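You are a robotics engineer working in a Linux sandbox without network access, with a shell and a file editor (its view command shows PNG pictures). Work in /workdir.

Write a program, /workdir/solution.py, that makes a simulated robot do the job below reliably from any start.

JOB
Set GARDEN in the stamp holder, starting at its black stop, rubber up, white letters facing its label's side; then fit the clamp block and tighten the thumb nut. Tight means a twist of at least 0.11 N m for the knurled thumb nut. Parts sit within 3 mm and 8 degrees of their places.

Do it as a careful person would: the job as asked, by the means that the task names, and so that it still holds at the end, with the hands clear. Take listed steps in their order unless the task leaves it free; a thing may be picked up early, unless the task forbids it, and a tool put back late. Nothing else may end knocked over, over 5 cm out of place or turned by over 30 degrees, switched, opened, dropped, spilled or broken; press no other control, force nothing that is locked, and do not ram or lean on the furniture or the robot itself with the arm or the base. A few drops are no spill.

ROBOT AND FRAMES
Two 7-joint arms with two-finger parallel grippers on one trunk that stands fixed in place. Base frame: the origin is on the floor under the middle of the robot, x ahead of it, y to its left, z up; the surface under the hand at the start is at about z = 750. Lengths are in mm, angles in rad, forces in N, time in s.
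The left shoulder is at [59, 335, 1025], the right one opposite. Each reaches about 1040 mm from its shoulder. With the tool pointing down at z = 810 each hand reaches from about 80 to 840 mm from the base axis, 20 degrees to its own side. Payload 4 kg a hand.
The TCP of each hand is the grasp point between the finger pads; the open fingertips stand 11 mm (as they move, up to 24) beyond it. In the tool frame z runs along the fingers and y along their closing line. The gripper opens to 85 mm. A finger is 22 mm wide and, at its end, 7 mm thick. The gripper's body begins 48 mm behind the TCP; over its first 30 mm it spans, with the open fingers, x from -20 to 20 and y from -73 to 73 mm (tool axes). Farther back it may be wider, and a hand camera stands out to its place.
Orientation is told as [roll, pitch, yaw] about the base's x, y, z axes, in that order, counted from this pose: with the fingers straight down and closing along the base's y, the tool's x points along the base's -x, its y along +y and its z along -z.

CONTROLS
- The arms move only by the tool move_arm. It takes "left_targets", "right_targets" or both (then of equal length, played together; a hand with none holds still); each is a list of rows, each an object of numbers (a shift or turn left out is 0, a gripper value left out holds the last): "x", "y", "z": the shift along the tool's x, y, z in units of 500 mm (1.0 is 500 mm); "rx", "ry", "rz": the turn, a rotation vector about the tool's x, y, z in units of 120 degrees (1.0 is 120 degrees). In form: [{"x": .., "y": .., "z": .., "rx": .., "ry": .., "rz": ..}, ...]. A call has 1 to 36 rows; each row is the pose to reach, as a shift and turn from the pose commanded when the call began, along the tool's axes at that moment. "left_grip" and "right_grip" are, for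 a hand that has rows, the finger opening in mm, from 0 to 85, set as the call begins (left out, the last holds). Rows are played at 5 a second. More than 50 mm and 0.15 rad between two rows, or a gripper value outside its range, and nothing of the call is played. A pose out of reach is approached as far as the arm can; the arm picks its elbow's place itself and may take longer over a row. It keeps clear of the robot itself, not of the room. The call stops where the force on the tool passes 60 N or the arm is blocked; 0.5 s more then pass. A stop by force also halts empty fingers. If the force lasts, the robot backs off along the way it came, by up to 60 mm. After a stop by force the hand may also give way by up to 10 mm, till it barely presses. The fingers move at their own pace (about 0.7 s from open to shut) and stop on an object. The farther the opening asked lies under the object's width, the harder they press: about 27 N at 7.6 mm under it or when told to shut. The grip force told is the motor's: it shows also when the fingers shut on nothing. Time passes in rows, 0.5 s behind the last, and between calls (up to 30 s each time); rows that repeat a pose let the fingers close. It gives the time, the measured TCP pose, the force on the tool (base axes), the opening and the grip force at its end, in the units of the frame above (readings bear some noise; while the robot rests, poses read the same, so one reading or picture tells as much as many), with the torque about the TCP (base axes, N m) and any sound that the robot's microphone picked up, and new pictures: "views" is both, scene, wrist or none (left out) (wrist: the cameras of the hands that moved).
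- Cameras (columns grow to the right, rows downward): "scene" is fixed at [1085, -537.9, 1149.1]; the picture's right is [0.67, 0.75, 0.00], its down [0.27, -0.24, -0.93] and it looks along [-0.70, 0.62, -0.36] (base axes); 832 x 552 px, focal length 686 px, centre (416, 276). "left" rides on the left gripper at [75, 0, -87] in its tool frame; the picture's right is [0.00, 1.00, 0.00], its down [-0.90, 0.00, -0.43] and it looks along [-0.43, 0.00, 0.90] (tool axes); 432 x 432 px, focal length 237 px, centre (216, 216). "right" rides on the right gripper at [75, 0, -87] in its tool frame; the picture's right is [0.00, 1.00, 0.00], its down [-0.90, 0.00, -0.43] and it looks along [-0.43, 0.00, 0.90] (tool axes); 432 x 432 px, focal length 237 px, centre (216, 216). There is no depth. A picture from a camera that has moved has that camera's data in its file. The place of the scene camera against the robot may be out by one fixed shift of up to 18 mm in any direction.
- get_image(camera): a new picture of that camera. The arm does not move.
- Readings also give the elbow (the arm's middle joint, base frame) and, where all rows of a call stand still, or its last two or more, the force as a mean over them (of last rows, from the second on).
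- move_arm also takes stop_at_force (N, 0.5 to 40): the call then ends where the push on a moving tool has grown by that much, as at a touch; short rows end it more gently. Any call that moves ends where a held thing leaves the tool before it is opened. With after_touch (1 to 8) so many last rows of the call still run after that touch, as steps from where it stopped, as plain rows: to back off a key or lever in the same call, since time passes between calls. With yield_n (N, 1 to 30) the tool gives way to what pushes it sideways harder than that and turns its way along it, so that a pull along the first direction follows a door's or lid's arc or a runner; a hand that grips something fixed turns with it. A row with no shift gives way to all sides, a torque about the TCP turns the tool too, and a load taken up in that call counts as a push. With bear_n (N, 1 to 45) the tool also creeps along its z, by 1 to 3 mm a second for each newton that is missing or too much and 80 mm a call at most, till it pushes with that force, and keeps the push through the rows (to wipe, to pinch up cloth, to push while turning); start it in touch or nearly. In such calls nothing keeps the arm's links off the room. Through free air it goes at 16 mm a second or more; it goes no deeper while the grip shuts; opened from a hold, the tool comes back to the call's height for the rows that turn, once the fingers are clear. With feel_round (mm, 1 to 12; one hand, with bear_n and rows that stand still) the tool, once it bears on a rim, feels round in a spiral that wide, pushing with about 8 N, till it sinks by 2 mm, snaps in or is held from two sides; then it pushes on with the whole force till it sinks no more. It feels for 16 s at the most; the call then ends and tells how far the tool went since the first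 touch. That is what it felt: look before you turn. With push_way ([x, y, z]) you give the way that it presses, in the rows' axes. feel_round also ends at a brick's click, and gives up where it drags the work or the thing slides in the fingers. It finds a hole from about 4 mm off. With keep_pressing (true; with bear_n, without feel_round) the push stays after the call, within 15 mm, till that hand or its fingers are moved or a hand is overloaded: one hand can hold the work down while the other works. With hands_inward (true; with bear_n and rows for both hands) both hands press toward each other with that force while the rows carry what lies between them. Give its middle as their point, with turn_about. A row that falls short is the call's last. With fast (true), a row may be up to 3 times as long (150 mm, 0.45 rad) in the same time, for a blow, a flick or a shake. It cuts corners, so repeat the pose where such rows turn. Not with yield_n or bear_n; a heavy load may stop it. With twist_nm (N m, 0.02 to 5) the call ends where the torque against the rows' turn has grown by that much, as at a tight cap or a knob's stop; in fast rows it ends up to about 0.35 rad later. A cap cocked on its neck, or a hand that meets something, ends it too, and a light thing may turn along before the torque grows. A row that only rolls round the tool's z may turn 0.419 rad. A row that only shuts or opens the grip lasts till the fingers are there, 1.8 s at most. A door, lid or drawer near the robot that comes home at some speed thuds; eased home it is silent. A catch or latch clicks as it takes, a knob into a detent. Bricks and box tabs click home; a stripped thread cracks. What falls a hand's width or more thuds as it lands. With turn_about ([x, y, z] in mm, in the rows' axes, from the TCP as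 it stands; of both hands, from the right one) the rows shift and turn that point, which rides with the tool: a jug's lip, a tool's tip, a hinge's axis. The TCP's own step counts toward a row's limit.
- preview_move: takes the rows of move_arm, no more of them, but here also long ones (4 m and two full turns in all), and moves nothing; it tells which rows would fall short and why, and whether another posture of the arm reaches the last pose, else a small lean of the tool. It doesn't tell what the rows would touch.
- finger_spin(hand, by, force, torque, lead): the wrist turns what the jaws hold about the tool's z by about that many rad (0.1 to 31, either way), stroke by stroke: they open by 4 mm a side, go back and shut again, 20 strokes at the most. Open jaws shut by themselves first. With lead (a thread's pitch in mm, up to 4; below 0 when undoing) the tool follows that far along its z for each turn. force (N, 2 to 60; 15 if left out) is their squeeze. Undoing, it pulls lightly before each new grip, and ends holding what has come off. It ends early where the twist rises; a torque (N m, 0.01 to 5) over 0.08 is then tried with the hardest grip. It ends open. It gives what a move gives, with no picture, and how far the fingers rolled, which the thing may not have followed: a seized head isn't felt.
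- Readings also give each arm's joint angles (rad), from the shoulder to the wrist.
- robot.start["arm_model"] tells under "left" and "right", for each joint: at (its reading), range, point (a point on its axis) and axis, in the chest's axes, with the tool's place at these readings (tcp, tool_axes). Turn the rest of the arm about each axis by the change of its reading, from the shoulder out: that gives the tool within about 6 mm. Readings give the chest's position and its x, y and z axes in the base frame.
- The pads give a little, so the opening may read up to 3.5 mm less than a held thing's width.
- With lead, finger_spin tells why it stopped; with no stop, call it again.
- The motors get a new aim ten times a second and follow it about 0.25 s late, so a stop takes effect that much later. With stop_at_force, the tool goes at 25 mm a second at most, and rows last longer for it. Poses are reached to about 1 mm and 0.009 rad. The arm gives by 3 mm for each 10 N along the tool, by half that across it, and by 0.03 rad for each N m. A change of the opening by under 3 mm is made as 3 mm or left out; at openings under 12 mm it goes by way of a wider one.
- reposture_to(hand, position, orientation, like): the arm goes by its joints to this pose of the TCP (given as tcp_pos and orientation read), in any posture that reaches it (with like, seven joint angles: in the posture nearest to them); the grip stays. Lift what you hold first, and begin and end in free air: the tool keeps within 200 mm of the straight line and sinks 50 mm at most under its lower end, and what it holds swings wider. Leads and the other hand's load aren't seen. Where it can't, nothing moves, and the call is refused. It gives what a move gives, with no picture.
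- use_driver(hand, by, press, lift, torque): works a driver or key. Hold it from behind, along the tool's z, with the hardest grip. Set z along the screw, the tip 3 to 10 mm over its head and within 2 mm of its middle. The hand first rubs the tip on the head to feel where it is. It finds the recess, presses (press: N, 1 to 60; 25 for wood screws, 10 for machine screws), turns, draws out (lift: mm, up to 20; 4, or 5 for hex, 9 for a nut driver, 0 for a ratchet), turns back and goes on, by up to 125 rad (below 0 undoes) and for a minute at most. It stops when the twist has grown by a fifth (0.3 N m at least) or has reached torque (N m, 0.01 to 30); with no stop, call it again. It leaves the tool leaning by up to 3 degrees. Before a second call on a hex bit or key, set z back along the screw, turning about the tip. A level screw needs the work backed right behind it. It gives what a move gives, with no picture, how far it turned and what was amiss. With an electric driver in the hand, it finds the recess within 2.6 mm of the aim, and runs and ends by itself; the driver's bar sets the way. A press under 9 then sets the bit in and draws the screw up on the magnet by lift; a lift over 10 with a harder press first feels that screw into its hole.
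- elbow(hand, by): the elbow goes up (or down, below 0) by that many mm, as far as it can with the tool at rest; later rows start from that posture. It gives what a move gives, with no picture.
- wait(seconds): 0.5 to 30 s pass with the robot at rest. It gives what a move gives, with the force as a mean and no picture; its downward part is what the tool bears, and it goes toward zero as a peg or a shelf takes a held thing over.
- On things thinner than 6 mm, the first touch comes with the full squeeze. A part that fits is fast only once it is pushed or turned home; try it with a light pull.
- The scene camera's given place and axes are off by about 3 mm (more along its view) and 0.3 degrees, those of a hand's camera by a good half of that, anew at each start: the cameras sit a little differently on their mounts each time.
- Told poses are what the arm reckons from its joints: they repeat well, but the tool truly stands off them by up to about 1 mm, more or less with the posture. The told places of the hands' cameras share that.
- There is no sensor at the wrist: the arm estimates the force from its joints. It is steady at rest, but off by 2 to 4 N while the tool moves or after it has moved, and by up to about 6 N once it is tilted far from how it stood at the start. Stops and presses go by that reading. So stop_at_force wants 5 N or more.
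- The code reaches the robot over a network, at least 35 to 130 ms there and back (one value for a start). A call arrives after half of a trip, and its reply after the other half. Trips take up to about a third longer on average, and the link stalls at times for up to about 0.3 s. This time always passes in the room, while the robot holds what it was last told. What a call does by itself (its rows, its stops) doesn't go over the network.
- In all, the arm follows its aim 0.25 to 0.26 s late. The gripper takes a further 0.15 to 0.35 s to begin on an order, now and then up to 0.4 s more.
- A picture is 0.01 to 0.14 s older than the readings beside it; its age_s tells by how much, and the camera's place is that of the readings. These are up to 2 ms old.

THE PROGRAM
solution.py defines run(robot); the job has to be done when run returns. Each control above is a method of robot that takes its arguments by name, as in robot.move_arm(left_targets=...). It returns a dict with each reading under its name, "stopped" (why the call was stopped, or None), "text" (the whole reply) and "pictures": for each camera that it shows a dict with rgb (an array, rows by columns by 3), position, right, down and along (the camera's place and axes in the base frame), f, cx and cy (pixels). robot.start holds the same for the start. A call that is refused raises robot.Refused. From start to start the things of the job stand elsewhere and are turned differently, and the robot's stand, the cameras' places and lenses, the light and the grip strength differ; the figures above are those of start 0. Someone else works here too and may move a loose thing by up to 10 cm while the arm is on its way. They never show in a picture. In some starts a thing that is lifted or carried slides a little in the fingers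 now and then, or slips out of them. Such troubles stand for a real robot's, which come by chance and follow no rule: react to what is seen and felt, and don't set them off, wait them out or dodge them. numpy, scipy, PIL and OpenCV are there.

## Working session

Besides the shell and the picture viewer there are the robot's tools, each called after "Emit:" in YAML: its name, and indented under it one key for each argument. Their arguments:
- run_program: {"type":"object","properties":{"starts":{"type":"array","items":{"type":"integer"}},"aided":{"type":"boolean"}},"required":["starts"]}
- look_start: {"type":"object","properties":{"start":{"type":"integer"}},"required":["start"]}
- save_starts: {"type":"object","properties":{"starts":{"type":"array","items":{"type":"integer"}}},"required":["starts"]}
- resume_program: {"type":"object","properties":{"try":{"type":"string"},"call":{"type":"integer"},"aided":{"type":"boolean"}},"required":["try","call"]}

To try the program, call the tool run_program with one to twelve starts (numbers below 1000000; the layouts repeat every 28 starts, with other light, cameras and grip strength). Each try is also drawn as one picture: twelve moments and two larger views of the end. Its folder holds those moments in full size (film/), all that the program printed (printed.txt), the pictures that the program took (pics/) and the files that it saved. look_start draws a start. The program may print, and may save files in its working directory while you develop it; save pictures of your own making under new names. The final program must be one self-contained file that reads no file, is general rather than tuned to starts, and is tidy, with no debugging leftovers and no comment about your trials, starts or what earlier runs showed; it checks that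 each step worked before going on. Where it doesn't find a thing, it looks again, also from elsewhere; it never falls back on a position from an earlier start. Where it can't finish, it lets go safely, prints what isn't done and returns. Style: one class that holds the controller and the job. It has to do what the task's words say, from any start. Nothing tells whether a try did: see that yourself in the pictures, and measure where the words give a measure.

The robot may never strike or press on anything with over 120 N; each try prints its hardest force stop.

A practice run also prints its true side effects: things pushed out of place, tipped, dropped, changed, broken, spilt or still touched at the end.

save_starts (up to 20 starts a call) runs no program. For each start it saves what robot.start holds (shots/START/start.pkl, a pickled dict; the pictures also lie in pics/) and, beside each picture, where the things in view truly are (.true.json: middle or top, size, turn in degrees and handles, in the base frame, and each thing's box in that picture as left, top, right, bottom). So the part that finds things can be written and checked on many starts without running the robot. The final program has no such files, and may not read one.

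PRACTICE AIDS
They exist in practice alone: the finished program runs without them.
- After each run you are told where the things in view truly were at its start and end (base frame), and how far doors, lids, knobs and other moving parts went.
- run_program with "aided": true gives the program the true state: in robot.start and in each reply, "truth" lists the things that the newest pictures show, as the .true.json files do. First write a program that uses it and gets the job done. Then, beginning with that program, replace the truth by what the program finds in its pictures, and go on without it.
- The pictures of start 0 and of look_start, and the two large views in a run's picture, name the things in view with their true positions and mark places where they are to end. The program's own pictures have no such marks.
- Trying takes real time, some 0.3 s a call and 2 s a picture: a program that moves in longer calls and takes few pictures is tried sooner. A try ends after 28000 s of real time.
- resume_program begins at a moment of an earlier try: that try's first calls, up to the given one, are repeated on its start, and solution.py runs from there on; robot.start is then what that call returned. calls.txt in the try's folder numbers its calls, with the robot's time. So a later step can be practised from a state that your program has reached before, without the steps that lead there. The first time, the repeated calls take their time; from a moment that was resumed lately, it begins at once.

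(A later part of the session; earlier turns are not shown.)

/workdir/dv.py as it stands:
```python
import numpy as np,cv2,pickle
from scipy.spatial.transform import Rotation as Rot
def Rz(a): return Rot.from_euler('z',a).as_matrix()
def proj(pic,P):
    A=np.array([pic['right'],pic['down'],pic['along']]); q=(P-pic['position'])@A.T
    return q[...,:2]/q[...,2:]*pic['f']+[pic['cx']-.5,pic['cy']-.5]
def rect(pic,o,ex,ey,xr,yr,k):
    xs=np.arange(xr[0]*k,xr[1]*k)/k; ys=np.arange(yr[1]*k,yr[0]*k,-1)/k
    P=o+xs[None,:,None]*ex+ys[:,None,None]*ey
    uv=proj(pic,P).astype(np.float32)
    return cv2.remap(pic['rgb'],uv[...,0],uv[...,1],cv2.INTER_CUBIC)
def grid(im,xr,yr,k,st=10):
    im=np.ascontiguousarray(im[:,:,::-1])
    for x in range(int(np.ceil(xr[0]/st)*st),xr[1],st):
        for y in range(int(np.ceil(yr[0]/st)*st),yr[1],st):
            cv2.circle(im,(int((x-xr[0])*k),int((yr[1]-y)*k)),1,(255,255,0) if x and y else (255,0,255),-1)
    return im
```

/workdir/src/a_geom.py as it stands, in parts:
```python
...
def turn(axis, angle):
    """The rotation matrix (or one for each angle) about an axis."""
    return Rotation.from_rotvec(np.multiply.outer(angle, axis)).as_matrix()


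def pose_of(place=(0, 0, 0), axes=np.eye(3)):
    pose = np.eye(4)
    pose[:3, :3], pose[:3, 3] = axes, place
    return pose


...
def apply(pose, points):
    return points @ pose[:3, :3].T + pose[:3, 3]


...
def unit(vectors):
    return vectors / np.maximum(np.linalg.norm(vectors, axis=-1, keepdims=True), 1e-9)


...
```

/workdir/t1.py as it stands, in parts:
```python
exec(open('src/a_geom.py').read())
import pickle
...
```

View /workdir/v/a.png

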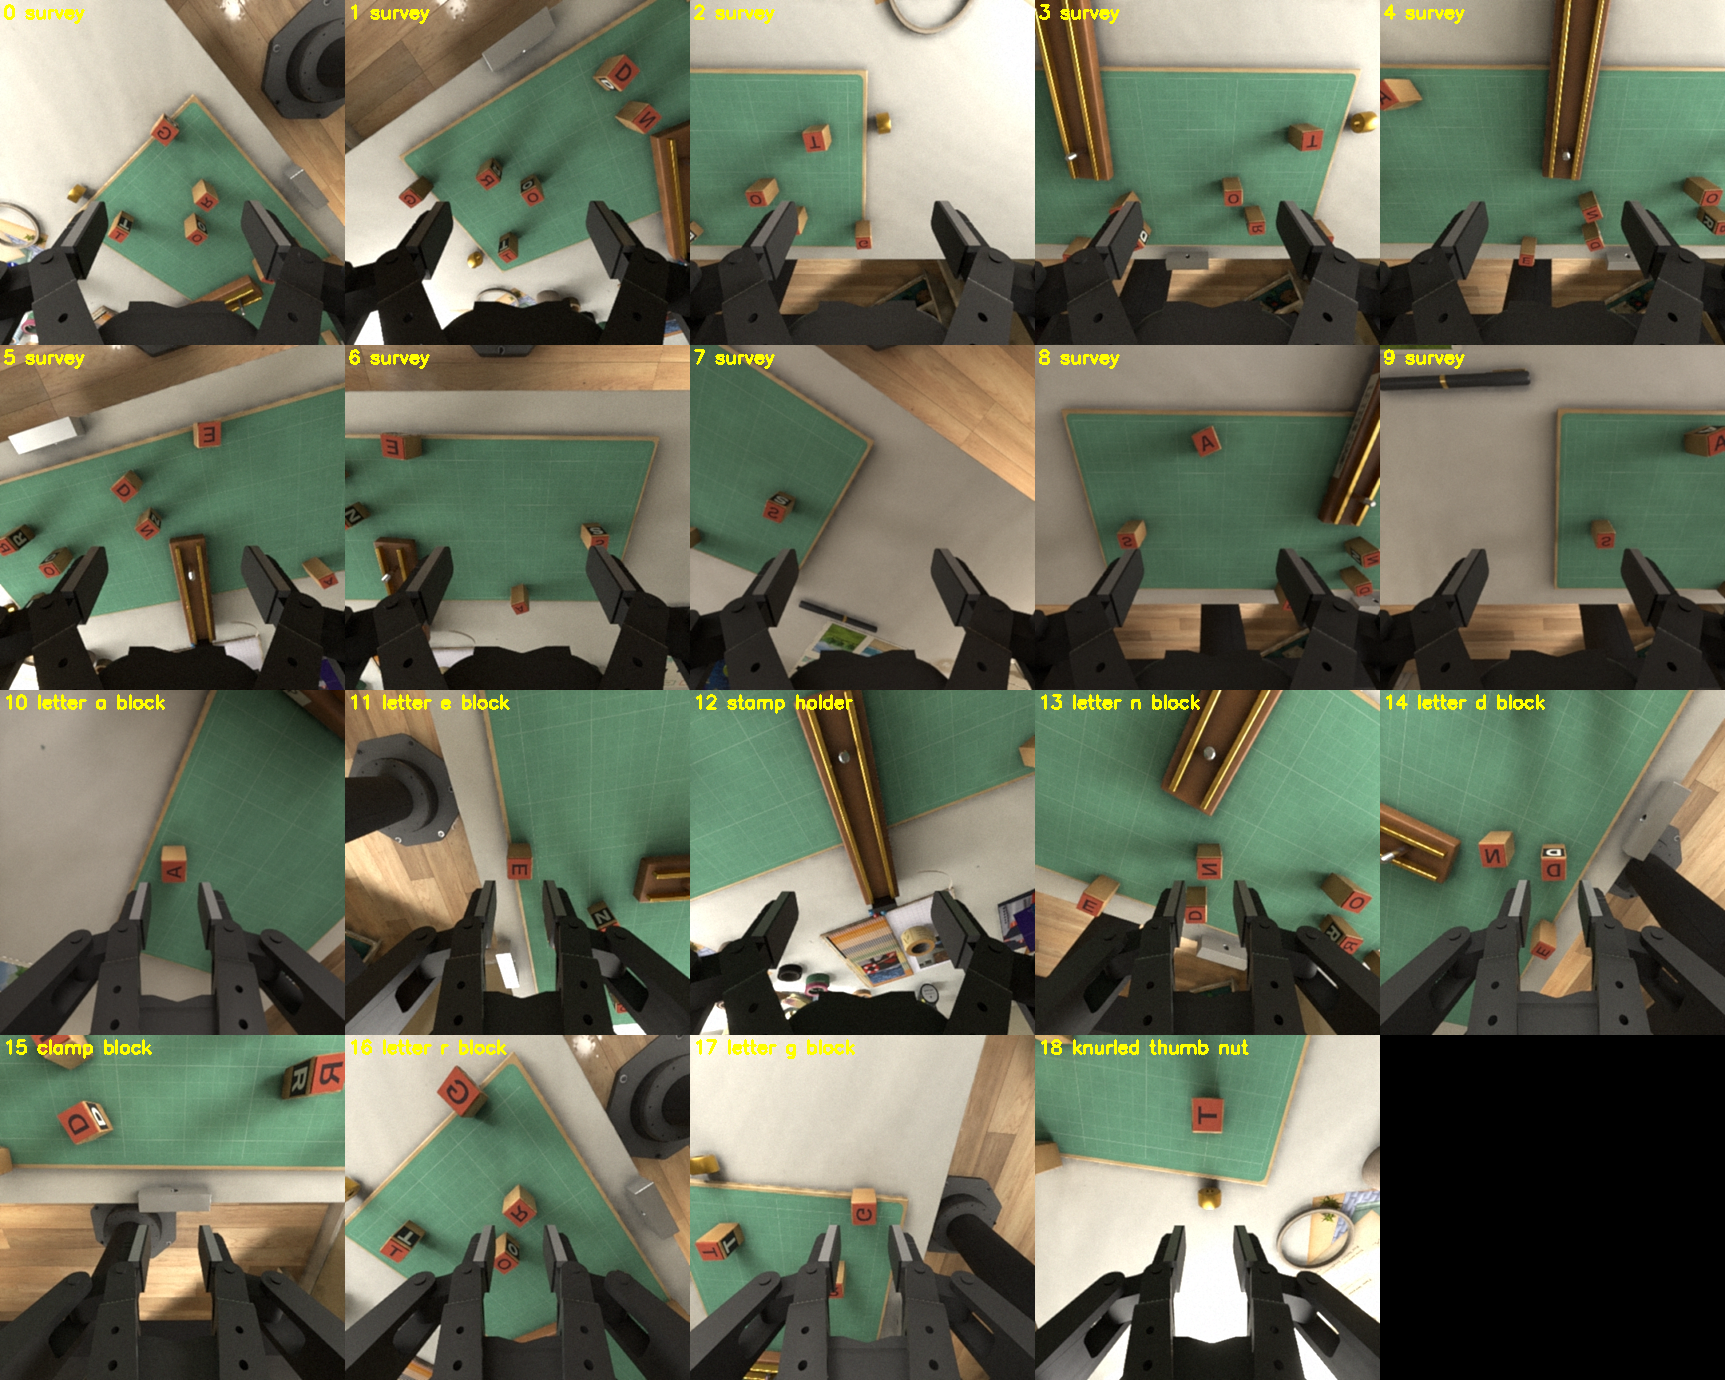

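Emit:
run_program:
  starts: [1,6,7,13,14,16,17,19,21,23,26,27]
  aided: true

```text
start 1: the program ran to its end; ended at 95 s after 61 calls; force stops 0; side effects: none; picture: runs/009_start1/film.png
truly, at the start (base frame, mm): stamp holder middle [537.0, 75.0, 779.0], turned -125.0 degrees; letter g block middle [558.0, -112.0, 775.0], turned 178.0 degrees; letter a block middle [629.0, -97.0, 775.0], turned -35.0 degrees; letter r block middle [673.0, 268.0, 775.0], turned -13.0 degrees; letter d block middle [486.0, -48.0, 775.0], turned -153.0 degrees; letter e block middle [745.0, 169.0, 760.0], turned -89.0 degrees; letter n block middle [621.0, 320.0, 775.0], turned -46.0 degrees; clamp block middle [723.0, 6.0, 766.0], turned 152.0 degrees; knurled thumb nut middle [522.0, 265.0, 765.0], turned 24.0 degrees; letter o block middle [596.0, -138.0, 775.0], turned -84.0 degrees; green craft board middle [600.0, 33.0, 754.0], turned -88.0 degrees; letter t block middle [663.0, -205.0, 775.0], turned -81.0 degrees; letter s block middle [581.0, 267.0, 775.0], turned -84.0 degrees
truly, at the end (base frame, mm): stamp holder middle [537.0, 75.0, 779.0], turned -125.0 degrees; letter g block middle [558.0, -112.0, 775.0], turned 178.0 degrees; letter a block middle [629.0, -97.0, 775.0], turned -35.0 degrees; letter r block middle [673.0, 268.0, 775.0], turned -13.0 degrees; letter d block middle [486.0, -48.0, 775.0], turned -153.0 degrees; letter e block middle [745.0, 169.0, 760.0], turned -89.0 degrees; letter n block middle [621.0, 320.0, 775.0], turned -46.0 degrees; clamp block middle [723.0, 6.0, 766.0], turned 152.0 degrees; knurled thumb nut middle [522.0, 265.0, 765.0], turned 24.0 degrees; letter o block middle [596.0, -138.0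, 775.0], turned -84.0 degrees; letter t block middle [663.0, -205.0, 775.0], turned -81.0 degrees; green craft board middle [600.0, 33.0, 754.0], turned -88.0 degrees; wide script tape roll middle [825.0, -201.0, 770.0], turned -121.0 degrees; double-sided tape roll middle [788.0, -288.0, 754.0], turned 177.0 degrees; small kraft tape roll middle [860.0, -174.0, 756.0], turned -168.0 degrees; bead page marker middle [843.0, 12.0, 755.0], turned to 0.4 degrees (shut -100.0, open 100.0)
truly, parts that move: bead page marker turns from -100 (shut) to 100 (open) degrees: 0.4 at the start, 0.4 to 0.4 on the way, 0.4 at the end; bead page marker turns from -100 (shut) to 100 (open) degrees: 0.4 at the start, 0.4 to 0.4 on the way, 0.4 at the end; bead page marker turns from -100 (shut) to 100 (open) degrees: 0.4 at the start, 0.4 to 0.4 on the way, 0.4 at the end
board 0.55 5.0 -3.0 1

start 6: the program ran to its end; ended at 110 s after 65 calls; force stops 0; side effects: none; picture: runs/009_start6/film.png
truly, at the start (base frame, mm): stamp holder middle [650.0, -87.0, 779.0], turned -90.0 degrees; letter g block middle [703.0, -97.0, 775.0], turned -57.0 degrees; letter a block middle [710.0, -155.0, 775.0], turned 160.0 degrees; letter r block middle [493.0, -295.0, 775.0], turned -106.0 degrees; letter d block middle [510.0, -191.0, 775.0], turned -13.0 degrees; letter e block middle [664.0, -225.0, 775.0], turned -114.0 degrees; letter n block middle [604.0, -37.0, 775.0], turned 100.0 degrees; clamp block middle [503.0, -131.0, 767.0], turned 44.0 degrees; knurled thumb nut middle [515.0, -391.0, 761.0], turned -2.0 degrees; letter s block middle [590.0, 145.0, 775.0], turned -86.0 degrees; letter o block middle [590.0, -260.0, 775.0], turned -86.0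 degrees; green craft board middle [600.0, -90.0, 754.0], turned -90.0 degrees; letter t block middle [655.0, -330.0, 775.0], turned -83.0 degrees; pen cap middle [749.0, 240.0, 756.0], turned -88.0 degrees
truly, at the end (base frame, mm): stamp holder middle [650.0, -87.0, 779.0], turned -90.0 degrees; letter g block middle [703.0, -97.0, 775.0], turned -57.0 degrees; letter a block middle [710.0, -155.0, 775.0], turned 160.0 degrees; letter r block middle [493.0, -295.0, 775.0], turned -106.0 degrees; letter d block middle [510.0, -191.0, 775.0], turned -13.0 degrees; letter e block middle [664.0, -225.0, 775.0], turned -114.0 degrees; letter n block middle [604.0, -37.0, 775.0], turned 100.0 degrees; clamp block middle [503.0, -131.0, 767.0], turned 44.0 degrees; knurled thumb nut middle [515.0, -391.0, 761.0], turned -2.0 degrees; letter t block middle [655.0, -330.0, 775.0], turned -83.0 degrees; letter o block middle [590.0, -260.0, 775.0], turned -86.0 degrees; double-sided tape roll middle [788.0, -438.0, 754.0], turned 177.0 degrees; wide script tape roll middle [825.0, -351.0, 770.0], turned -121.0 degrees; green craft board middle [600.0, -90.0, 754.0], turned -90.0 degrees; botanical book page middle [858.0, -428.0, 750.0], its own corners [[770.0, -390.0, 750.0], [805.0, -508.0, 750.0], [947.0, -466.0, 750.0], [912.0, -348.0, 750.0]], 100% lying open
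truly, parts that move: squared page turns from 0 (shut) to 180 (open) degrees: 180 at the start, 180 to 180 on the way, 180 at the end; journal front cover turns from 0 (shut) to 180 (open) degrees: 180 at the start, 180 to 180 on the way, 180 at the end; bead page marker turns from -100 (shut) to 100 (open) degrees: 0.4 at the start, 0.4 to 0.4 on the way, 0.4 at the end; bead page marker turns from -100 (shut) to 100 (open) degrees: 0.4 at the start, 0.4 to 0.4 on the way, 0.4 at the end; checked page turns from 0 (shut) to 180 (open) degrees: -0 at the start, -0 to -0 on the way, -0 at the end; bead page marker turns from -100 (shut) to 100 (open) degrees: 0.4 at the start, 0.4 to 0.4 on the way, 0.4 at the end
board 0.53 -5.0 -5.0 0

start 7: the program ran to its end; ended at 104 s after 66 calls; force stops 0; side effects: none; picture: runs/009_start7/film.png
truly, at the start (base frame, mm): stamp holder middle [648.0, 25.0, 779.0], turned 88.0 degrees; letter g block middle [536.0, 57.0, 775.0], turned 12.0 degrees; letter a block middle [634.0, 286.0, 775.0], turned 0.0 degrees; letter r block middle [713.0, 42.0, 775.0], turned -166.0 degrees; letter d block middle [529.0, -149.0, 775.0], turned -93.0 degrees; letter e block middle [546.0, 19.0, 775.0], turned -105.0 degrees; letter n block middle [719.0, 323.0, 760.0], turned -119.0 degrees; clamp block middle [708.0, 245.0, 767.0], turned 1.0 degrees; knurled thumb nut middle [499.0, -25.0, 765.0], turned 127.0 degrees; letter o block middle [590.0, -160.0, 775.0], turned -86.0 degrees; letter t block middle [655.0, -230.0, 775.0], turned -83.0 degrees; letter s block middle [590.0, 245.0, 775.0], turned -86.0 degrees; green craft board middle [600.0, 10.0, 754.0], turned -90.0 degrees; wide script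 tape roll middle [825.0, -251.0, 770.0], turned -121.0 degrees; double-sided tape roll middle [788.0, -338.0, 754.0], turned 177.0 degrees; pen cap middle [749.0, 340.0, 756.0], turned -88.0 degrees
truly, at the end (base frame, mm): stamp holder middle [648.0, 25.0, 779.0], turned 88.0 degrees; letter g block middle [536.0, 57.0, 775.0], turned 12.0 degrees; letter a block middle [634.0, 286.0, 775.0], turned 0.0 degrees; letter r block middle [713.0, 42.0, 775.0], turned -166.0 degrees; letter d block middle [529.0, -149.0, 775.0], turned -93.0 degrees; letter e block middle [546.0, 19.0, 775.0], turned -105.0 degrees; letter n block middle [719.0, 323.0, 760.0], turned -119.0 degrees; clamp block middle [708.0, 245.0, 767.0], turned 1.0 degrees; knurled thumb nut middle [499.0, -25.0, 765.0], turned 127.0 degrees; letter o block middle [590.0, -160.0, 775.0], turned -86.0 degrees; letter t block middle [655.0, -230.0, 775.0], turned -83.0 degrees; green craft board middle [600.0, 10.0, 754.0], turned -90.0 degrees; double-sided tape roll middle [788.0, -338.0, 754.0], turned 177.0 degrees; curl of backing paper middle [816.0, 62.0, 753.0], its own corners [[845.0, 72.0, 750.0], [797.0, 35.0, 750.0], [797.0, 35.0, 756.0], [845.0, 72.0, 756.0]], 77% lying open; letter s block middle [590.0, 245.0, 775.0], turned -86.0 degrees
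truly, parts that move: bead page marker turns from -100 (shut) to 100 (open) degrees: 0.4 at the start, 0.4 to 0.4 on the way, 0.4 at the end; bead page marker turns from -100 (shut) to 100 (open) degrees: 0.4 at the start, 0.4 to 0.4 on the way, 0.4 at the end; bead page marker turns from -100 (shut) to 100 (open) degrees: 0.4 at the start, 0.4 to 0.4 on the way, 0.4 at the end; squared page turns from 0 (shut) to 180 (open) degrees: 180 at the start, 180 to 180 on the way, 180 at the end
board 0.53 -5.0 0.0 0

start 13: the program ran to its end; ended at 112 s after 65 calls; force stops 0; side effects: none; picture: runs/009_start13/film.png
truly, at the start (base frame, mm): stamp holder middle [628.0, -89.0, 779.0], turned 57.0 degrees; letter g block middle [488.0, -377.0, 775.0], turned 136.0 degrees; letter a block middle [652.0, 96.0, 775.0], turned -133.0 degrees; letter r block middle [481.0, -55.0, 775.0], turned -34.0 degrees; letter d block middle [695.0, -294.0, 760.0], turned -86.0 degrees; letter e block middle [469.0, 124.0, 775.0], turned -138.0 degrees; letter n block middle [596.0, 135.0, 775.0], turned -92.0 degrees; clamp block middle [482.0, -162.0, 767.0], turned -103.0 degrees; knurled thumb nut middle [603.0, -368.0, 765.0], turned -104.0 degrees; letter o block middle [540.0, -260.0, 775.0], turned -86.0 degrees; letter s block middle [540.0, 145.0, 775.0], turned -86.0 degrees; letter t block middle [605.0, -330.0, 775.0], turned -83.0 degrees; green craft board middle [550.0, -90.0, 754.0], turned -90.0 degrees; pen cap middle [699.0, 240.0, 756.0], turned -88.0 degrees; wide script tape roll middle [775.0, -351.0, 770.0], turned -121.0 degrees; double-sided tape roll middle [738.0, -438.0, 754.0], turned 177.0 degrees
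truly, at the end (base frame, mm): stamp holder middle [628.0, -89.0, 779.0], turned 57.0 degrees; letter g block middle [488.0, -377.0, 775.0], turned 136.0 degrees; letter a block middle [652.0, 96.0, 775.0], turned -133.0 degrees; letter r block middle [481.0, -55.0, 775.0], turned -34.0 degrees; letter d block middle [695.0, -294.0, 760.0], turned -86.0 degrees; letter e block middle [469.0, 124.0, 775.0], turned -138.0 degrees; letter n block middle [596.0, 135.0, 775.0], turned -92.0 degrees; clamp block middle [482.0, -162.0, 767.0], turned -103.0 degrees; knurled thumb nut middle [603.0, -368.0, 765.0], turned -104.0 degrees; letter t block middle [605.0, -330.0, 775.0], turned -83.0 degrees; letter o block middle [540.0, -260.0, 775.0], turned -86.0 degrees; wide script tape roll middle [775.0, -351.0, 770.0], turned -121.0 degrees; green craft board middle [550.0, -90.0, 754.0], turned -90.0 degrees; bead page marker middle [793.0, -138.0, 755.0], turned to 0.4 degrees (shut -100.0, open 100.0); bead page marker middle [792.0, -121.0, 755.0], turned to 0.4 degrees (shut -100.0, open 100.0)
truly, parts that move: bead page marker turns from -100 (shut) to 100 (open) degrees: 0.4 at the start, 0.4 to 0.4 on the way, 0.4 at the end; bead page marker turns from -100 (shut) to 100 (open) degrees: 0.4 at the start, 0.4 to 0.4 on the way, 0.4 at the end; bead page marker turns from -100 (shut) to 100 (open) degrees: 0.4 at the start, 0.4 to 0.4 on the way, 0.4 at the end; blue page turns from 0 (shut) to 180 (open) degrees: -0 at the start, -0 to -0 on the way, -0 at the end
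board 0.54 -10.0 0.0 0

start 14: the program ran to its end; ended at 102 s after 65 calls; force stops 0; side effects: none; picture: runs/009_start14/film.png
truly, at the start (base frame, mm): stamp holder middle [672.0, 25.0, 779.0], turned -86.0 degrees; letter g block middle [478.0, 45.0, 775.0], turned -87.0 degrees; letter a block middle [686.0, 218.0, 775.0], turned -179.0 degrees; letter r block middle [518.0, 248.0, 775.0], turned 69.0 degrees; letter d block middle [741.0, -101.0, 760.0], turned -172.0 degrees; letter e block middle [581.0, 134.0, 775.0], turned 79.0 degrees; letter n block middle [493.0, 307.0, 775.0], turned -23.0 degrees; clamp block middle [717.0, 350.0, 765.0], turned 58.0 degrees; knurled thumb nut middle [611.0, 13.0, 765.0], turned -36.0 degrees; letter o block middle [581.0, -75.0, 775.0], turned -86.0 degrees; letter s block middle [579.0, 330.0, 775.0], turned -86.0 degrees; letter t block middle [646.0, -144.0, 775.0], turned -83.0 degrees; green craft board middle [590.0, 95.0, 754.0], turned -90.0 degrees; pen cap middle [749.0, 440.0, 756.0], turned -88.0 degrees; wide script tape roll middle [825.0, -151.0, 770.0], turned -121.0 degrees; double-sided tape roll middle [788.0, -238.0, 754.0], turned 177.0 degrees
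truly, at the end (base frame, mm): stamp holder middle [671.0, 90.0, 779.0], turned -86.0 degrees; letter g block middle [478.0, 45.0, 775.0], turned -87.0 degrees; letter a block middle [686.0, 218.0, 775.0], turned -179.0 degrees; letter r block middle [518.0, 248.0, 775.0], turned 69.0 degrees; letter d block middle [741.0, -101.0, 760.0], turned -172.0 degrees; letter e block middle [581.0, 134.0, 775.0], turned 79.0 degrees; letter n block middle [493.0, 307.0, 775.0], turned -23.0 degrees; clamp block middle [717.0, 350.0, 765.0], turned 58.0 degrees; knurled thumb nut middle [611.0, 13.0, 765.0], turned -36.0 degrees; letter t block middle [646.0, -144.0, 775.0], turned -83.0 degrees; wide script tape roll middle [825.0, -151.0, 770.0], turned -121.0 degrees; small kraft tape roll middle [860.0, -124.0, 756.0], turned -168.0 degrees; double-sided tape roll middle [788.0, -238.0, 754.0], turned 177.0 degrees; letter o block middle [581.0, -75.0, 775.0], turned -86.0 degrees; playground photo middle [861.0, -208.0, 751.0], its own corners [[799.0, -181.0, 751.0], [813.0, -256.0, 751.0], [923.0, -235.0, 751.0], [909.0, -160.0, 751.0]], 100% lying open; botanical book page middle [858.0, -228.0, 750.0], its own corners [[770.0, -190.0, 750.0], [805.0, -308.0, 750.0], [947.0, -266.0, 750.0], [912.0, -148.0, 750.0]], 100% lying open
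truly, parts that move: bead page marker turns from -100 (shut) to 100 (open) degrees: 0.4 at the start, 0.4 to 0.4 on the way, 0.4 at the end; bead page marker turns from -100 (shut) to 100 (open) degrees: 0.4 at the start, 0.4 to 0.4 on the way, 0.4 at the end; bead page marker turns from -100 (shut) to 100 (open) degrees: 0.4 at the start, 0.4 to 0.4 on the way, 0.4 at the end
board 0.54 -20.0 0.0 0

start 16: the program ran to its end; ended at 93 s after 62 calls; force stops 0; side effects: none; picture: runs/009_start16/film.png
truly, at the start (base frame, mm): stamp holder middle [620.0, 53.0, 779.0], turned 8.0 degrees; letter g block middle [754.0, 219.0, 760.0], turned -150.0 degrees; letter a block middle [572.0, 206.0, 775.0], turned -126.0 degrees; letter r block middle [629.0, 186.0, 775.0], turned 49.0 degrees; letter d block middle [526.0, -9.0, 775.0], turned 125.0 degrees; letter e block middle [703.0, 283.0, 775.0], turned 56.0 degrees; letter n block middle [622.0, 114.0, 775.0], turned -102.0 degrees; clamp block middle [719.0, -36.0, 765.0], turned 65.0 degrees; knurled thumb nut middle [480.0, 29.0, 765.0], turned -165.0 degrees; letter s block middle [591.0, 296.0, 775.0], turned -87.0 degrees; letter o block middle [582.0, -109.0, 775.0], turned -87.0 degrees; pen cap middle [749.0, 390.0, 756.0], turned -88.0 degrees; black journal pen middle [747.0, 444.0, 755.0], turned -88.0 degrees; letter t block middle [645.0, -180.0, 775.0], turned -84.0 degrees; green craft board middle [596.0, 61.0, 754.0], turned -91.0 degrees; meadow sticker photo middle [816.0, 473.0, 751.0], turned -90.0 degrees
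truly, at the end (base frame, mm): stamp holder middle [620.0, 53.0, 779.0], turned 8.0 degrees; letter g block middle [754.0, 219.0, 760.0], turned -150.0 degrees; letter a block middle [572.0, 206.0, 775.0], turned -126.0 degrees; letter r block middle [629.0, 186.0, 775.0], turned 49.0 degrees; letter d block middle [526.0, -9.0, 775.0], turned 125.0 degrees; letter e block middle [703.0, 283.0, 775.0], turned 56.0 degrees; letter n block middle [622.0, 114.0, 775.0], turned -102.0 degrees; clamp block middle [719.0, -36.0, 765.0], turned 65.0 degrees; knurled thumb nut middle [480.0, 29.0, 765.0], turned -165.0 degrees; letter o block middle [582.0, -109.0, 775.0], turned -87.0 degrees; green craft board middle [596.0, 61.0, 754.0], turned -91.0 degrees; bead page marker middle [843.0, 12.0, 755.0], turned to 0.4 degrees (shut -100.0, open 100.0); bead page marker middle [842.0, 29.0, 755.0], turned to 0.4 degrees (shut -100.0, open 100.0); letter t block middle [645.0, -180.0, 775.0], turned -84.0 degrees; curl of backing paper middle [816.0, 112.0, 753.0], its own corners [[845.0, 122.0, 750.0], [797.0, 85.0, 750.0], [797.0, 85.0, 756.0], [845.0, 122.0, 756.0]], 77% lying open; checked page middle [958.0, -18.0, 757.0], turned to -0.0 degrees (shut 0.0, open 180.0)
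truly, parts that move: bead page marker turns from -100 (shut) to 100 (open) degrees: 0.4 at the start, 0.4 to 0.4 on the way, 0.4 at the end; bead page marker turns from -100 (shut) to 100 (open) degrees: 0.4 at the start, 0.4 to 0.4 on the way, 0.4 at the end; checked page turns from 0 (shut) to 180 (open) degrees: -0 at the start, -0 to -0 on the way, -0 at the end; bead page marker turns from -100 (shut) to 100 (open) degrees: 0.4 at the start, 0.4 to 0.4 on the way, 0.4 at the end; squared page turns from 0 (shut) to 180 (open) degrees: 180 at the start, 180 to 180 on the way, 180 at the end
board 0.52 -11.0 4.0 1

start 17: the program ran to its end; ended at 80 s after 61 calls; force stops 0; side effects: none; picture: runs/009_start17/film.png
truly, at the start (base frame, mm): stamp holder middle [712.0, 114.0, 779.0], turned -53.0 degrees; letter g block middle [751.0, -136.0, 760.0], turned -88.0 degrees; letter a block middle [512.0, 80.0, 775.0], turned -25.0 degrees; letter r block middle [500.0, -86.0, 775.0], turned -144.0 degrees; letter d block middle [538.0, -278.0, 775.0], turned -110.0 degrees; letter e block middle [643.0, -99.0, 775.0], turned -65.0 degrees; letter n block middle [598.0, 97.0, 775.0], turned 123.0 degrees; clamp block middle [725.0, -204.0, 766.0], turned 58.0 degrees; knurled thumb nut middle [586.0, -236.0, 765.0], turned -13.0 degrees; letter s block middle [590.0, 245.0, 775.0], turned -86.0 degrees; letter o block middle [590.0, -160.0, 775.0], turned -86.0 degrees; letter t block middle [655.0, -230.0, 775.0], turned -83.0 degrees; green craft board middle [600.0, 10.0, 754.0], turned -90.0 degrees; pen cap middle [749.0, 340.0, 756.0], turned -88.0 degrees; black journal pen middle [747.0, 394.0, 755.0], turned -88.0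 degrees
truly, at the end (base frame, mm): stamp holder middle [712.0, 114.0, 779.0], turned -53.0 degrees; letter g block middle [751.0, -136.0, 760.0], turned -88.0 degrees; letter a block middle [512.0, 80.0, 775.0], turned -25.0 degrees; letter r block middle [500.0, -86.0, 775.0], turned -144.0 degrees; letter d block middle [538.0, -278.0, 775.0], turned -110.0 degrees; letter e block middle [643.0, -99.0, 775.0], turned -65.0 degrees; letter n block middle [598.0, 97.0, 775.0], turned 123.0 degrees; clamp block middle [725.0, -204.0, 766.0], turned 58.0 degrees; knurled thumb nut middle [586.0, -236.0, 765.0], turned -13.0 degrees; letter t block middle [655.0, -230.0, 775.0], turned -83.0 degrees; letter o block middle [590.0, -160.0, 775.0], turned -86.0 degrees; double-sided tape roll middle [788.0, -338.0, 754.0], turned 177.0 degrees; wide script tape roll middle [825.0, -251.0, 770.0], turned -121.0 degrees; green craft board middle [600.0, 10.0, 754.0], turned -90.0 degrees; bead page marker middle [843.0, -37.0, 755.0], turned to 0.4 degrees (shut -100.0, open 100.0); bead page marker middle [842.0, -21.0, 755.0], turned to 0.4 degrees (shut -100.0, open 100.0)
truly, parts that move: bead page marker turns from -100 (shut) to 100 (open) degrees: 0.4 at the start, 0.4 to 0.4 on the way, 0.4 at the end; bead page marker turns from -100 (shut) to 100 (open) degrees: 0.4 at the start, 0.4 to 0.4 on the way, 0.4 at the end; bead page marker turns from -100 (shut) to 100 (open) degrees: 0.4 at the start, 0.4 to 0.4 on the way, 0.4 at the end
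board 0.62 -10.0 5.0 0

start 19: the program ran to its end; ended at 87 s after 61 calls; force stops 0; side effects: none; picture: runs/009_start19/film.png
truly, at the start (base frame, mm): stamp holder middle [637.0, -37.0, 779.0], turned 50.0 degrees; letter g block middle [441.0, -175.0, 775.0], turned 73.0 degrees; letter a block middle [661.0, 154.0, 775.0], turned -103.0 degrees; letter r block middle [544.0, 232.0, 775.0], turned -25.0 degrees; letter d block middle [529.0, -348.0, 760.0], turned 170.0 degrees; letter e block middle [435.0, 129.0, 775.0], turned -37.0 degrees; letter n block middle [547.0, 121.0, 775.0], turned -1.0 degrees; clamp block middle [488.0, 135.0, 767.0], turned -117.0 degrees; knurled thumb nut middle [444.0, 49.0, 765.0], turned 127.0 degrees; letter s block middle [540.0, 195.0, 775.0], turned -86.0 degrees; letter o block middle [540.0, -210.0, 775.0], turned -86.0 degrees; letter t block middle [605.0, -280.0, 775.0], turned -83.0 degrees; green craft board middle [550.0, -40.0, 754.0], turned -90.0 degrees; pen cap middle [699.0, 290.0, 756.0], turned -88.0 degrees; black journal pen middle [697.0, 344.0, 755.0], turned -88.0 degrees
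truly, at the end (base frame, mm): stamp holder middle [637.0, -37.0, 779.0], turned 50.0 degrees; letter g block middle [441.0, -175.0, 775.0], turned 73.0 degrees; letter a block middle [661.0, 154.0, 775.0], turned -103.0 degrees; letter r block middle [544.0, 232.0, 775.0], turned -25.0 degrees; letter d block middle [529.0, -348.0, 760.0], turned 170.0 degrees; letter e block middle [435.0, 129.0, 775.0], turned -37.0 degrees; letter n block middle [547.0, 121.0, 775.0], turned -1.0 degrees; clamp block middle [488.0, 135.0, 767.0], turned -117.0 degrees; knurled thumb nut middle [464.0, -17.0, 765.0], turned 134.0 degrees; letter t block middle [605.0, -280.0, 775.0], turned -83.0 degrees; letter o block middle [540.0, -210.0, 775.0], turned -86.0 degrees; double-sided tape roll middle [738.0, -388.0, 754.0], turned 177.0 degrees; wide script tape roll middle [775.0, -301.0, 770.0], turned -121.0 degrees; green craft board middle [550.0, -40.0, 754.0], turned -90.0 degrees; curl of backing paper middle [766.0, 12.0, 753.0], its own corners [[795.0, 22.0, 750.0], [747.0, -15.0, 750.0], [747.0, -15.0, 756.0], [795.0, 22.0, 756.0]], 77% lying open; letter s block middle [540.0, 195.0, 775.0], turned -86.0 degrees
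truly, parts that move: bead page marker turns from -100 (shut) to 100 (open) degrees: 0.4 at the start, 0.4 to 0.4 on the way, 0.4 at the end; squared page turns from 0 (shut) to 180 (open) degrees: 180 at the start, 180 to 180 on the way, 180 at the end; journal front cover turns from 0 (shut) to 180 (open) degrees: 180 at the start, 180 to 180 on the way, 180 at the end; bead page marker turns from -100 (shut) to 100 (open) degrees: 0.4 at the start, 0.4 to 0.4 on the way, 0.4 at the end; bead page marker turns from -100 (shut) to 100 (open) degrees: 0.4 at the start, 0.4 to 0.4 on the way, 0.4 at the end
board 0.59 -10.0 5.0 0

start 21: the program ran to its end; ended at 86 s after 60 calls; force stops 0; side effects: none; picture: runs/009_start21/film.png
truly, at the start (base frame, mm): stamp holder middle [684.0, -22.0, 779.0], turned 86.0 degrees; letter g block middle [608.0, 19.0, 775.0], turned 59.0 degrees; letter a block middle [717.0, 143.0, 775.0], turned 130.0 degrees; letter r block middle [508.0, 13.0, 775.0], turned 10.0 degrees; letter d block middle [507.0, -177.0, 775.0], turned 52.0 degrees; letter e block middle [706.0, -156.0, 775.0], turned 171.0 degrees; letter n block middle [554.0, 96.0, 775.0], turned -109.0 degrees; clamp block middle [504.0, -43.0, 767.0], turned -34.0 degrees; knurled thumb nut middle [472.0, -243.0, 760.0], turned 91.0 degrees; letter s block middle [595.0, 201.0, 775.0], turned -86.0 degrees; letter o block middle [592.0, -204.0, 775.0], turned -86.0 degrees; letter t block middle [656.0, -275.0, 775.0], turned -83.0 degrees; pen cap middle [749.0, 290.0, 756.0], turned -88.0 degrees; black journal pen middle [747.0, 344.0, 755.0], turned -88.0 degrees; green craft board middle [603.0, -34.0, 754.0], turned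 -90.0 degrees
truly, at the end (base frame, mm): stamp holder middle [684.0, -22.0, 779.0], turned 86.0 degrees; letter g block middle [608.0, 19.0, 775.0], turned 59.0 degrees; letter a block middle [717.0, 143.0, 775.0], turned 130.0 degrees; letter r block middle [508.0, 13.0, 775.0], turned 10.0 degrees; letter d block middle [507.0, -177.0, 775.0], turned 52.0 degrees; letter e block middle [706.0, -156.0, 775.0], turned 171.0 degrees; letter n block middle [554.0, 96.0, 775.0], turned -109.0 degrees; clamp block middle [504.0, -43.0, 767.0], turned -34.0 degrees; knurled thumb nut middle [472.0, -243.0, 760.0], turned 91.0 degrees; letter o block middle [592.0, -204.0, 775.0], turned -86.0 degrees; letter t block middle [656.0, -275.0, 775.0], turned -83.0 degrees; green craft board middle [603.0, -34.0, 754.0], turned -90.0 degrees; bead page marker middle [843.0, -88.0, 755.0], turned to 0.4 degrees (shut -100.0, open 100.0); bead page marker middle [842.0, -71.0, 755.0], turned to 0.4 degrees (shut -100.0, open 100.0); curl of backing paper middle [816.0, 12.0, 753.0], its own corners [[845.0, 22.0, 750.0], [797.0, -15.0, 750.0], [797.0, -15.0, 756.0], [845.0, 22.0, 756.0]], 77% lying open
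truly, parts that move: bead page marker turns from -100 (shut) to 100 (open) degrees: 0.4 at the start, 0.4 to 0.4 on the way, 0.4 at the end; bead page marker turns from -100 (shut) to 100 (open) degrees: 0.4 at the start, 0.4 to 0.4 on the way, 0.4 at the end; bead page marker turns from -100 (shut) to 100 (open) degrees: 0.4 at the start, 0.4 to 0.4 on the way, 0.4 at the end; checked page turns from 0 (shut) to 180 (open) degrees: -0 at the start, -0 to -0 on the way, -0 at the end
board 0.53 -3.0 4.0 0

start 23: the program ran to its end; ended at 117 s after 66 calls; force stops 0; side effects: none; picture: runs/009_start23/film.png
truly, at the start (base frame, mm): stamp holder middle [619.0, 133.0, 779.0], turned 179.0 degrees; letter g block middle [534.0, -59.0, 775.0], turned 77.0 degrees; letter a block middle [636.0, 246.0, 775.0], turned 86.0 degrees; letter r block middle [486.0, 21.0, 775.0], turned 76.0 degrees; letter d block middle [598.0, -351.0, 760.0], turned 15.0 degrees; letter e block middle [638.0, 203.0, 775.0], turned 67.0 degrees; letter n block middle [445.0, 178.0, 775.0], turned -98.0 degrees; clamp block middle [457.0, -308.0, 767.0], turned -3.0 degrees; knurled thumb nut middle [662.0, -10.0, 765.0], turned -5.0 degrees; letter o block middle [542.0, -213.0, 775.0], turned -84.0 degrees; letter t block middle [610.0, -281.0, 775.0], turned -81.0 degrees; green craft board middle [546.0, -43.0, 754.0], turned -88.0 degrees; letter s block middle [527.0, 191.0, 775.0], turned -84.0 degrees; wide script tape roll middle [775.0, -301.0, 770.0], turned -121.0 degrees; bead page marker middle [793.0, -87.0, 755.0], turned to 0.4 degrees (shut -100.0, open 100.0); bead page marker middle [792.0, -71.0, 755.0], turned to 0.4 degrees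 (shut -100.0, open 100.0)
truly, at the end (base frame, mm): stamp holder middle [619.0, 133.0, 779.0], turned 179.0 degrees; letter g block middle [534.0, -59.0, 775.0], turned 77.0 degrees; letter a block middle [636.0, 246.0, 775.0], turned 86.0 degrees; letter r block middle [486.0, 21.0, 775.0], turned 76.0 degrees; letter d block middle [598.0, -351.0, 760.0], turned 15.0 degrees; letter e block middle [638.0, 203.0, 775.0], turned 67.0 degrees; letter n block middle [445.0, 178.0, 775.0], turned -98.0 degrees; clamp block middle [457.0, -308.0, 767.0], turned -3.0 degrees; knurled thumb nut middle [662.0, -10.0, 765.0], turned -5.0 degrees; letter t block middle [610.0, -281.0, 775.0], turned -81.0 degrees; letter o block middle [542.0, -213.0, 775.0], turned -84.0 degrees; double-sided tape roll middle [738.0, -388.0, 754.0], turned 177.0 degrees; wide script tape roll middle [775.0, -301.0, 770.0], turned -121.0 degrees; botanical book page middle [808.0, -378.0, 750.0], its own corners [[720.0, -340.0, 750.0], [755.0, -458.0, 750.0], [897.0, -416.0, 750.0], [862.0, -298.0, 750.0]], 100% lying open; playground photo middle [811.0, -358.0, 751.0], its own corners [[749.0, -331.0, 751.0], [763.0, -406.0, 751.0], [873.0, -385.0, 751.0], [859.0, -310.0, 751.0]], 100% lying open; poem page middle [835.0, -456.0, 751.0], its own corners [[783.0, -345.0, 751.0], [716.0, -485.0, 750.0], [887.0, -565.0, 763.0], [955.0, -428.0, 750.0]], 100% lying open
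truly, parts that move: bead page marker turns from -100 (shut) to 100 (open) degrees: 0.4 at the start, 0.4 to 0.4 on the way, 0.4 at the end; bead page marker turns from -100 (shut) to 100 (open) degrees: 0.4 at the start, 0.4 to 0.4 on the way, 0.4 at the end; bead page marker turns from -100 (shut) to 100 (open) degrees: 0.4 at the start, 0.4 to 0.4 on the way, 0.4 at the end
board 0.57 4.0 8.0 1

start 26: the program ran to its end; ended at 98 s after 63 calls; force stops 0; side effects: none; picture: runs/009_start26/film.png
truly, at the start (base frame, mm): stamp holder middle [731.0, -117.0, 776.0], turned 93.0 degrees; letter g block middle [549.0, -215.0, 775.0], turned 37.0 degrees; letter a block middle [702.0, 48.0, 775.0], turned -38.0 degrees; letter r block middle [639.0, -145.0, 775.0], turned 55.0 degrees; letter d block middle [591.0, -313.0, 775.0], turned 72.0 degrees; letter e block middle [507.0, 38.0, 775.0], turned -142.0 degrees; letter n block middle [507.0, -90.0, 775.0], turned 20.0 degrees; clamp block middle [660.0, 155.0, 767.0], turned 159.0 degrees; knurled thumb nut middle [508.0, 194.0, 765.0], turned 6.0 degrees; letter o block middle [590.0, -210.0, 775.0], turned -86.0 degrees; letter t block middle [655.0, -280.0, 775.0], turned -83.0 degrees; letter s block middle [590.0, 195.0, 775.0], turned -86.0 degrees; green craft board middle [600.0, -40.0, 754.0], turned -90.0 degrees
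truly, at the end (base frame, mm): stamp holder middle [731.0, -117.0, 776.0], turned 93.0 degrees; letter g block middle [549.0, -215.0, 775.0], turned 37.0 degrees; letter a block middle [702.0, 48.0, 775.0], turned -38.0 degrees; letter r block middle [639.0, -145.0, 775.0], turned 55.0 degrees; letter d block middle [591.0, -313.0, 775.0], turned 72.0 degrees; letter e block middle [507.0, 38.0, 775.0], turned -142.0 degrees; letter n block middle [507.0, -90.0, 775.0], turned 20.0 degrees; clamp block middle [660.0, 155.0, 767.0], turned 159.0 degrees; knurled thumb nut middle [508.0, 194.0, 765.0], turned 6.0 degrees; letter t block middle [655.0, -280.0, 775.0], turned -83.0 degrees; letter o block middle [590.0, -210.0, 775.0], turned -86.0 degrees; double-sided tape roll middle [788.0, -388.0, 754.0], turned 177.0 degrees; wide script tape roll middle [825.0, -301.0, 770.0], turned -121.0 degrees; green craft board middle [600.0, -40.0, 754.0], turned -90.0 degrees; small kraft tape roll middle [860.0, -274.0, 756.0], turned -168.0 degrees; playground photo middle [861.0, -358.0, 751.0], its own corners [[799.0, -331.0, 751.0], [813.0, -406.0, 751.0], [923.0, -385.0, 751.0], [909.0, -310.0, 751.0]], 100% lying open
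truly, parts that move: bead page marker turns from -100 (shut) to 100 (open) degrees: 0.4 at the start, 0.4 to 0.4 on the way, 0.4 at the end; squared page turns from 0 (shut) to 180 (open) degrees: 180 at the start, 180 to 180 on the way, 180 at the end; journal front cover turns from 0 (shut) to 180 (open) degrees: 180 at the start, 180 to 180 on the way, 180 at the end; bead page marker turns from -100 (shut) to 100 (open) degrees: 0.4 at the start, 0.4 to 0.4 on the way, 0.4 at the end; bead page marker turns from -100 (shut) to 100 (open) degrees: 0.4 at the start, 0.4 to 0.4 on the way, 0.4 at the end
board 0.65 -5.0 0.0 0

start 27: the program ran to its end; ended at 122 s after 66 calls; force stops 0; side effects: none; picture: runs/009_start27/film.png
truly, at the start (base frame, mm): stamp holder middle [697.0, 160.0, 779.0], turned 56.0 degrees; letter g block middle [537.0, -205.0, 775.0], turned -111.0 degrees; letter a block middle [675.0, 297.0, 775.0], turned 91.0 degrees; letter r block middle [499.0, 3.0, 775.0], turned -70.0 degrees; letter d block middle [585.0, 32.0, 775.0], turned 31.0 degrees; letter e block middle [549.0, 316.0, 775.0], turned 53.0 degrees; letter n block middle [490.0, 178.0, 775.0], turned 88.0 degrees; clamp block middle [724.0, -60.0, 765.0], turned 1.0 degrees; knurled thumb nut middle [507.0, 78.0, 765.0], turned -113.0 degrees; letter s block middle [575.0, 276.0, 775.0], turned -84.0 degrees; letter o block middle [588.0, -129.0, 775.0], turned -84.0 degrees; green craft board middle [593.0, 41.0, 754.0], turned -88.0 degrees; pen cap middle [749.0, 390.0, 756.0], turned -88.0 degrees; black journal pen middle [747.0, 444.0, 755.0], turned -88.0 degrees
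truly, at the end (base frame, mm): stamp holder middle [697.0, 160.0, 779.0], turned 56.0 degrees; letter g block middle [537.0, -205.0, 775.0], turned -111.0 degrees; letter a block middle [675.0, 297.0, 775.0], turned 91.0 degrees; letter r block middle [499.0, 3.0, 775.0], turned -70.0 degrees; letter d block middle [585.0, 32.0, 775.0], turned 31.0 degrees; letter e block middle [549.0, 316.0, 775.0], turned 53.0 degrees; letter n block middle [490.0, 178.0, 775.0], turned 88.0 degrees; clamp block middle [724.0, -60.0, 765.0], turned 1.0 degrees; knurled thumb nut middle [507.0, 78.0, 765.0], turned -113.0 degrees; letter o block middle [588.0, -129.0, 775.0], turned -84.0 degrees; letter t block middle [655.0, -197.0, 775.0], turned -81.0 degrees; green craft board middle [593.0, 41.0, 754.0], turned -88.0 degrees; wide script tape roll middle [825.0, -201.0, 770.0], turned -121.0 degrees; letter s block middle [575.0, 276.0, 775.0], turned -84.0 degrees
truly, parts that move: bead page marker turns from -100 (shut) to 100 (open) degrees: 0.4 at the start, 0.4 to 0.4 on the way, 0.4 at the end; bead page marker turns from -100 (shut) to 100 (open) degrees: 0.4 at the start, 0.4 to 0.4 on the way, 0.4 at the end; bead page marker turns from -100 (shut) to 100 (open) degrees: 0.4 at the start, 0.4 to 0.4 on the way, 0.4 at the end
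board 0.57 2.0 4.0 -2
```

```bash
cd /workdir; mkdir -p data; for d in runs/008_* runs/009_*; do cp $d/shots.pkl data/$(basename $d | sed 's/.*start//').pkl; done; cat > t2.py <<'E'
exec(open('src/a_geom.py').read())
import pickle,glob
from dv import proj
rng=np.random.default_rng(0)
C={}
def add(k,s,sh,P,n=None):
    pic=sh['pic'];u=proj(pic,P).round().astype(int)
    ok=(u>2).all(1)&(u[:,0]<430)&(u[:,1]<235)&(((P-pic['position'])@pic['along'])>50)
    if n is not None: ok&=(unit(pic['position']-P)@n)>0.4
    if ok.any(): C.setdefault(k,[]).append(np.c_[sh['im'][u[ok,1],u[ok,0]],np.full(ok.sum(),s)])
for f in glob.glob('data/*.pkl'):
    s=int(f[5:-4])
    for sh in pickle.load(open(f,'rb')):
        sh['im']=cv2.GaussianBlur(sh['pic']['rgb'].astype(np.float32),(0,0),.8)
        for n,t in sh['truth'].items():
            if 'size' not in t or t.get('tilt') or 'yaw' not in t: continue
            T=pose_of(t['centre'],turn(Z,np.radians(t['yaw'])))
            L=lambda p:apply(T,np.array(p,float))
            if 'letter' in n:
                add('red',s,sh,L([(7,7,17),(-7,7,17),(7,-7,17),(-7,-7,17)]))
                for d in (X,Y,-X): add('wood',s,sh,L([d*10+Z*k for k in(-6,0,6)]),T[:3,:3]@d)
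            if 'clamp' in n: add('clamp',s,sh,L([(k,0,9) for k in(-25,-15,15,25)]))
            if 'nut' in n: add('nut',s,sh,L([(7,0,7),(0,7,7),(-7,0,7),(0,-7,7)]))
            if 'holder' in n:
                add('brown',s,sh,L([(k,0,-8) for k in range(-60,40,20)]));add('rail',s,sh,L([(k,y,2) for k in range(-60,80,30) for y in(12.5,-12.5)]));add('stop',s,sh,L([(-95,y,10) for y in(-6,0,6)]))
            if 'board' in n:
                add('green',s,sh,L(np.c_[rng.uniform(-270,270,20),rng.uniform(-100,100,20),np.full(20,5)]))
                add('table',s,sh,L(np.c_[rng.uniform(-290,290,10),rng.uniform(135,160,10),np.full(10,-4)]))
W=np.full((900,1600,3),30,np.uint8)
col=dict(red=(0,0,255),wood=(120,200,255),clamp=(255,255,255),nut=(0,255,255),brown=(20,80,160),rail=(255,0,255),stop=(255,128,0),green=(0,255,0),table=(150,150,150))
for k,v in C.items():
    v=np.vstack(v);l=np.log(v[:,:3]+12);a=l[:,0]-l[:,1];b=l[:,1]-l[:,2];m=v[:,:3].max(1)
    print(k,len(v),*[np.percentile(q,[3,15,50,85,97]).round(2) for q in(a,b,m)])
    for i in rng.permutation(len(v))[:700]:
        cv2.circle(W,(int(330+a[i]*450),int(750-b[i]*450)),2,col[k],-1)
        cv2.circle(W,(int(1150+b[i]*280),int(880-m[i]*3.3)),2,col[k],-1)
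for t in np.arange(-.6,1.3,.2):
    cv2.putText(W,f'{t:.1f}',(int(330+t*450)-15,890),0,.5,(255,255,255));cv2.putText(W,f'{t:.1f}',(0,int(750-t*450)),0,.5,(255,255,255))
cv2.imwrite('v/a.png',W)
E
python3 t2.py
```

```text
clamp 129 [-0.    0.02  0.04  0.06  0.09] [0.01 0.04 0.08 0.11 0.15] [ 87.28  95.99 113.04 173.5  254.49]
green 1277 [-0.35 -0.33 -0.3  -0.1   0.39] [0.17 0.19 0.23 0.27 0.46] [ 52.44  79.44 107.37 136.56 169.1 ]
red 1436 [0.   0.41 0.66 0.71 0.74] [0.18 0.23 0.27 0.32 0.36] [ 72.59 102.23 128.42 156.96 188.7 ]
wood 511 [0.09 0.14 0.2  0.25 0.28] [0.36 0.39 0.44 0.49 0.53] [ 46.69  55.96  79.05 141.58 194.31]
table 460 [0.   0.02 0.04 0.08 0.34] [0.04 0.06 0.08 0.14 0.5 ] [ 73.1  121.82 164.84 211.32 244.37]
nut 170 [0.13 0.22 0.27 0.3  0.32] [0.48 0.73 0.81 0.87 0.91] [ 71.97  89.03 115.39 174.91 231.43]
brown 283 [0.23 0.31 0.36 0.39 0.44] [0.18 0.29 0.4  0.47 0.51] [ 55.26  67.52  83.69 111.88 140.84]
rail 522 [0.07 0.21 0.27 0.31 0.39] [0.27 0.52 0.72 0.82 0.96] [ 52.12  76.25 105.75 169.69 228.72]
stop 99 [-0.18  0.02  0.05  0.09  0.11] [0.02 0.04 0.07 0.12 0.21] [28.87 36.02 48.48 68.91 88.1 ]
```

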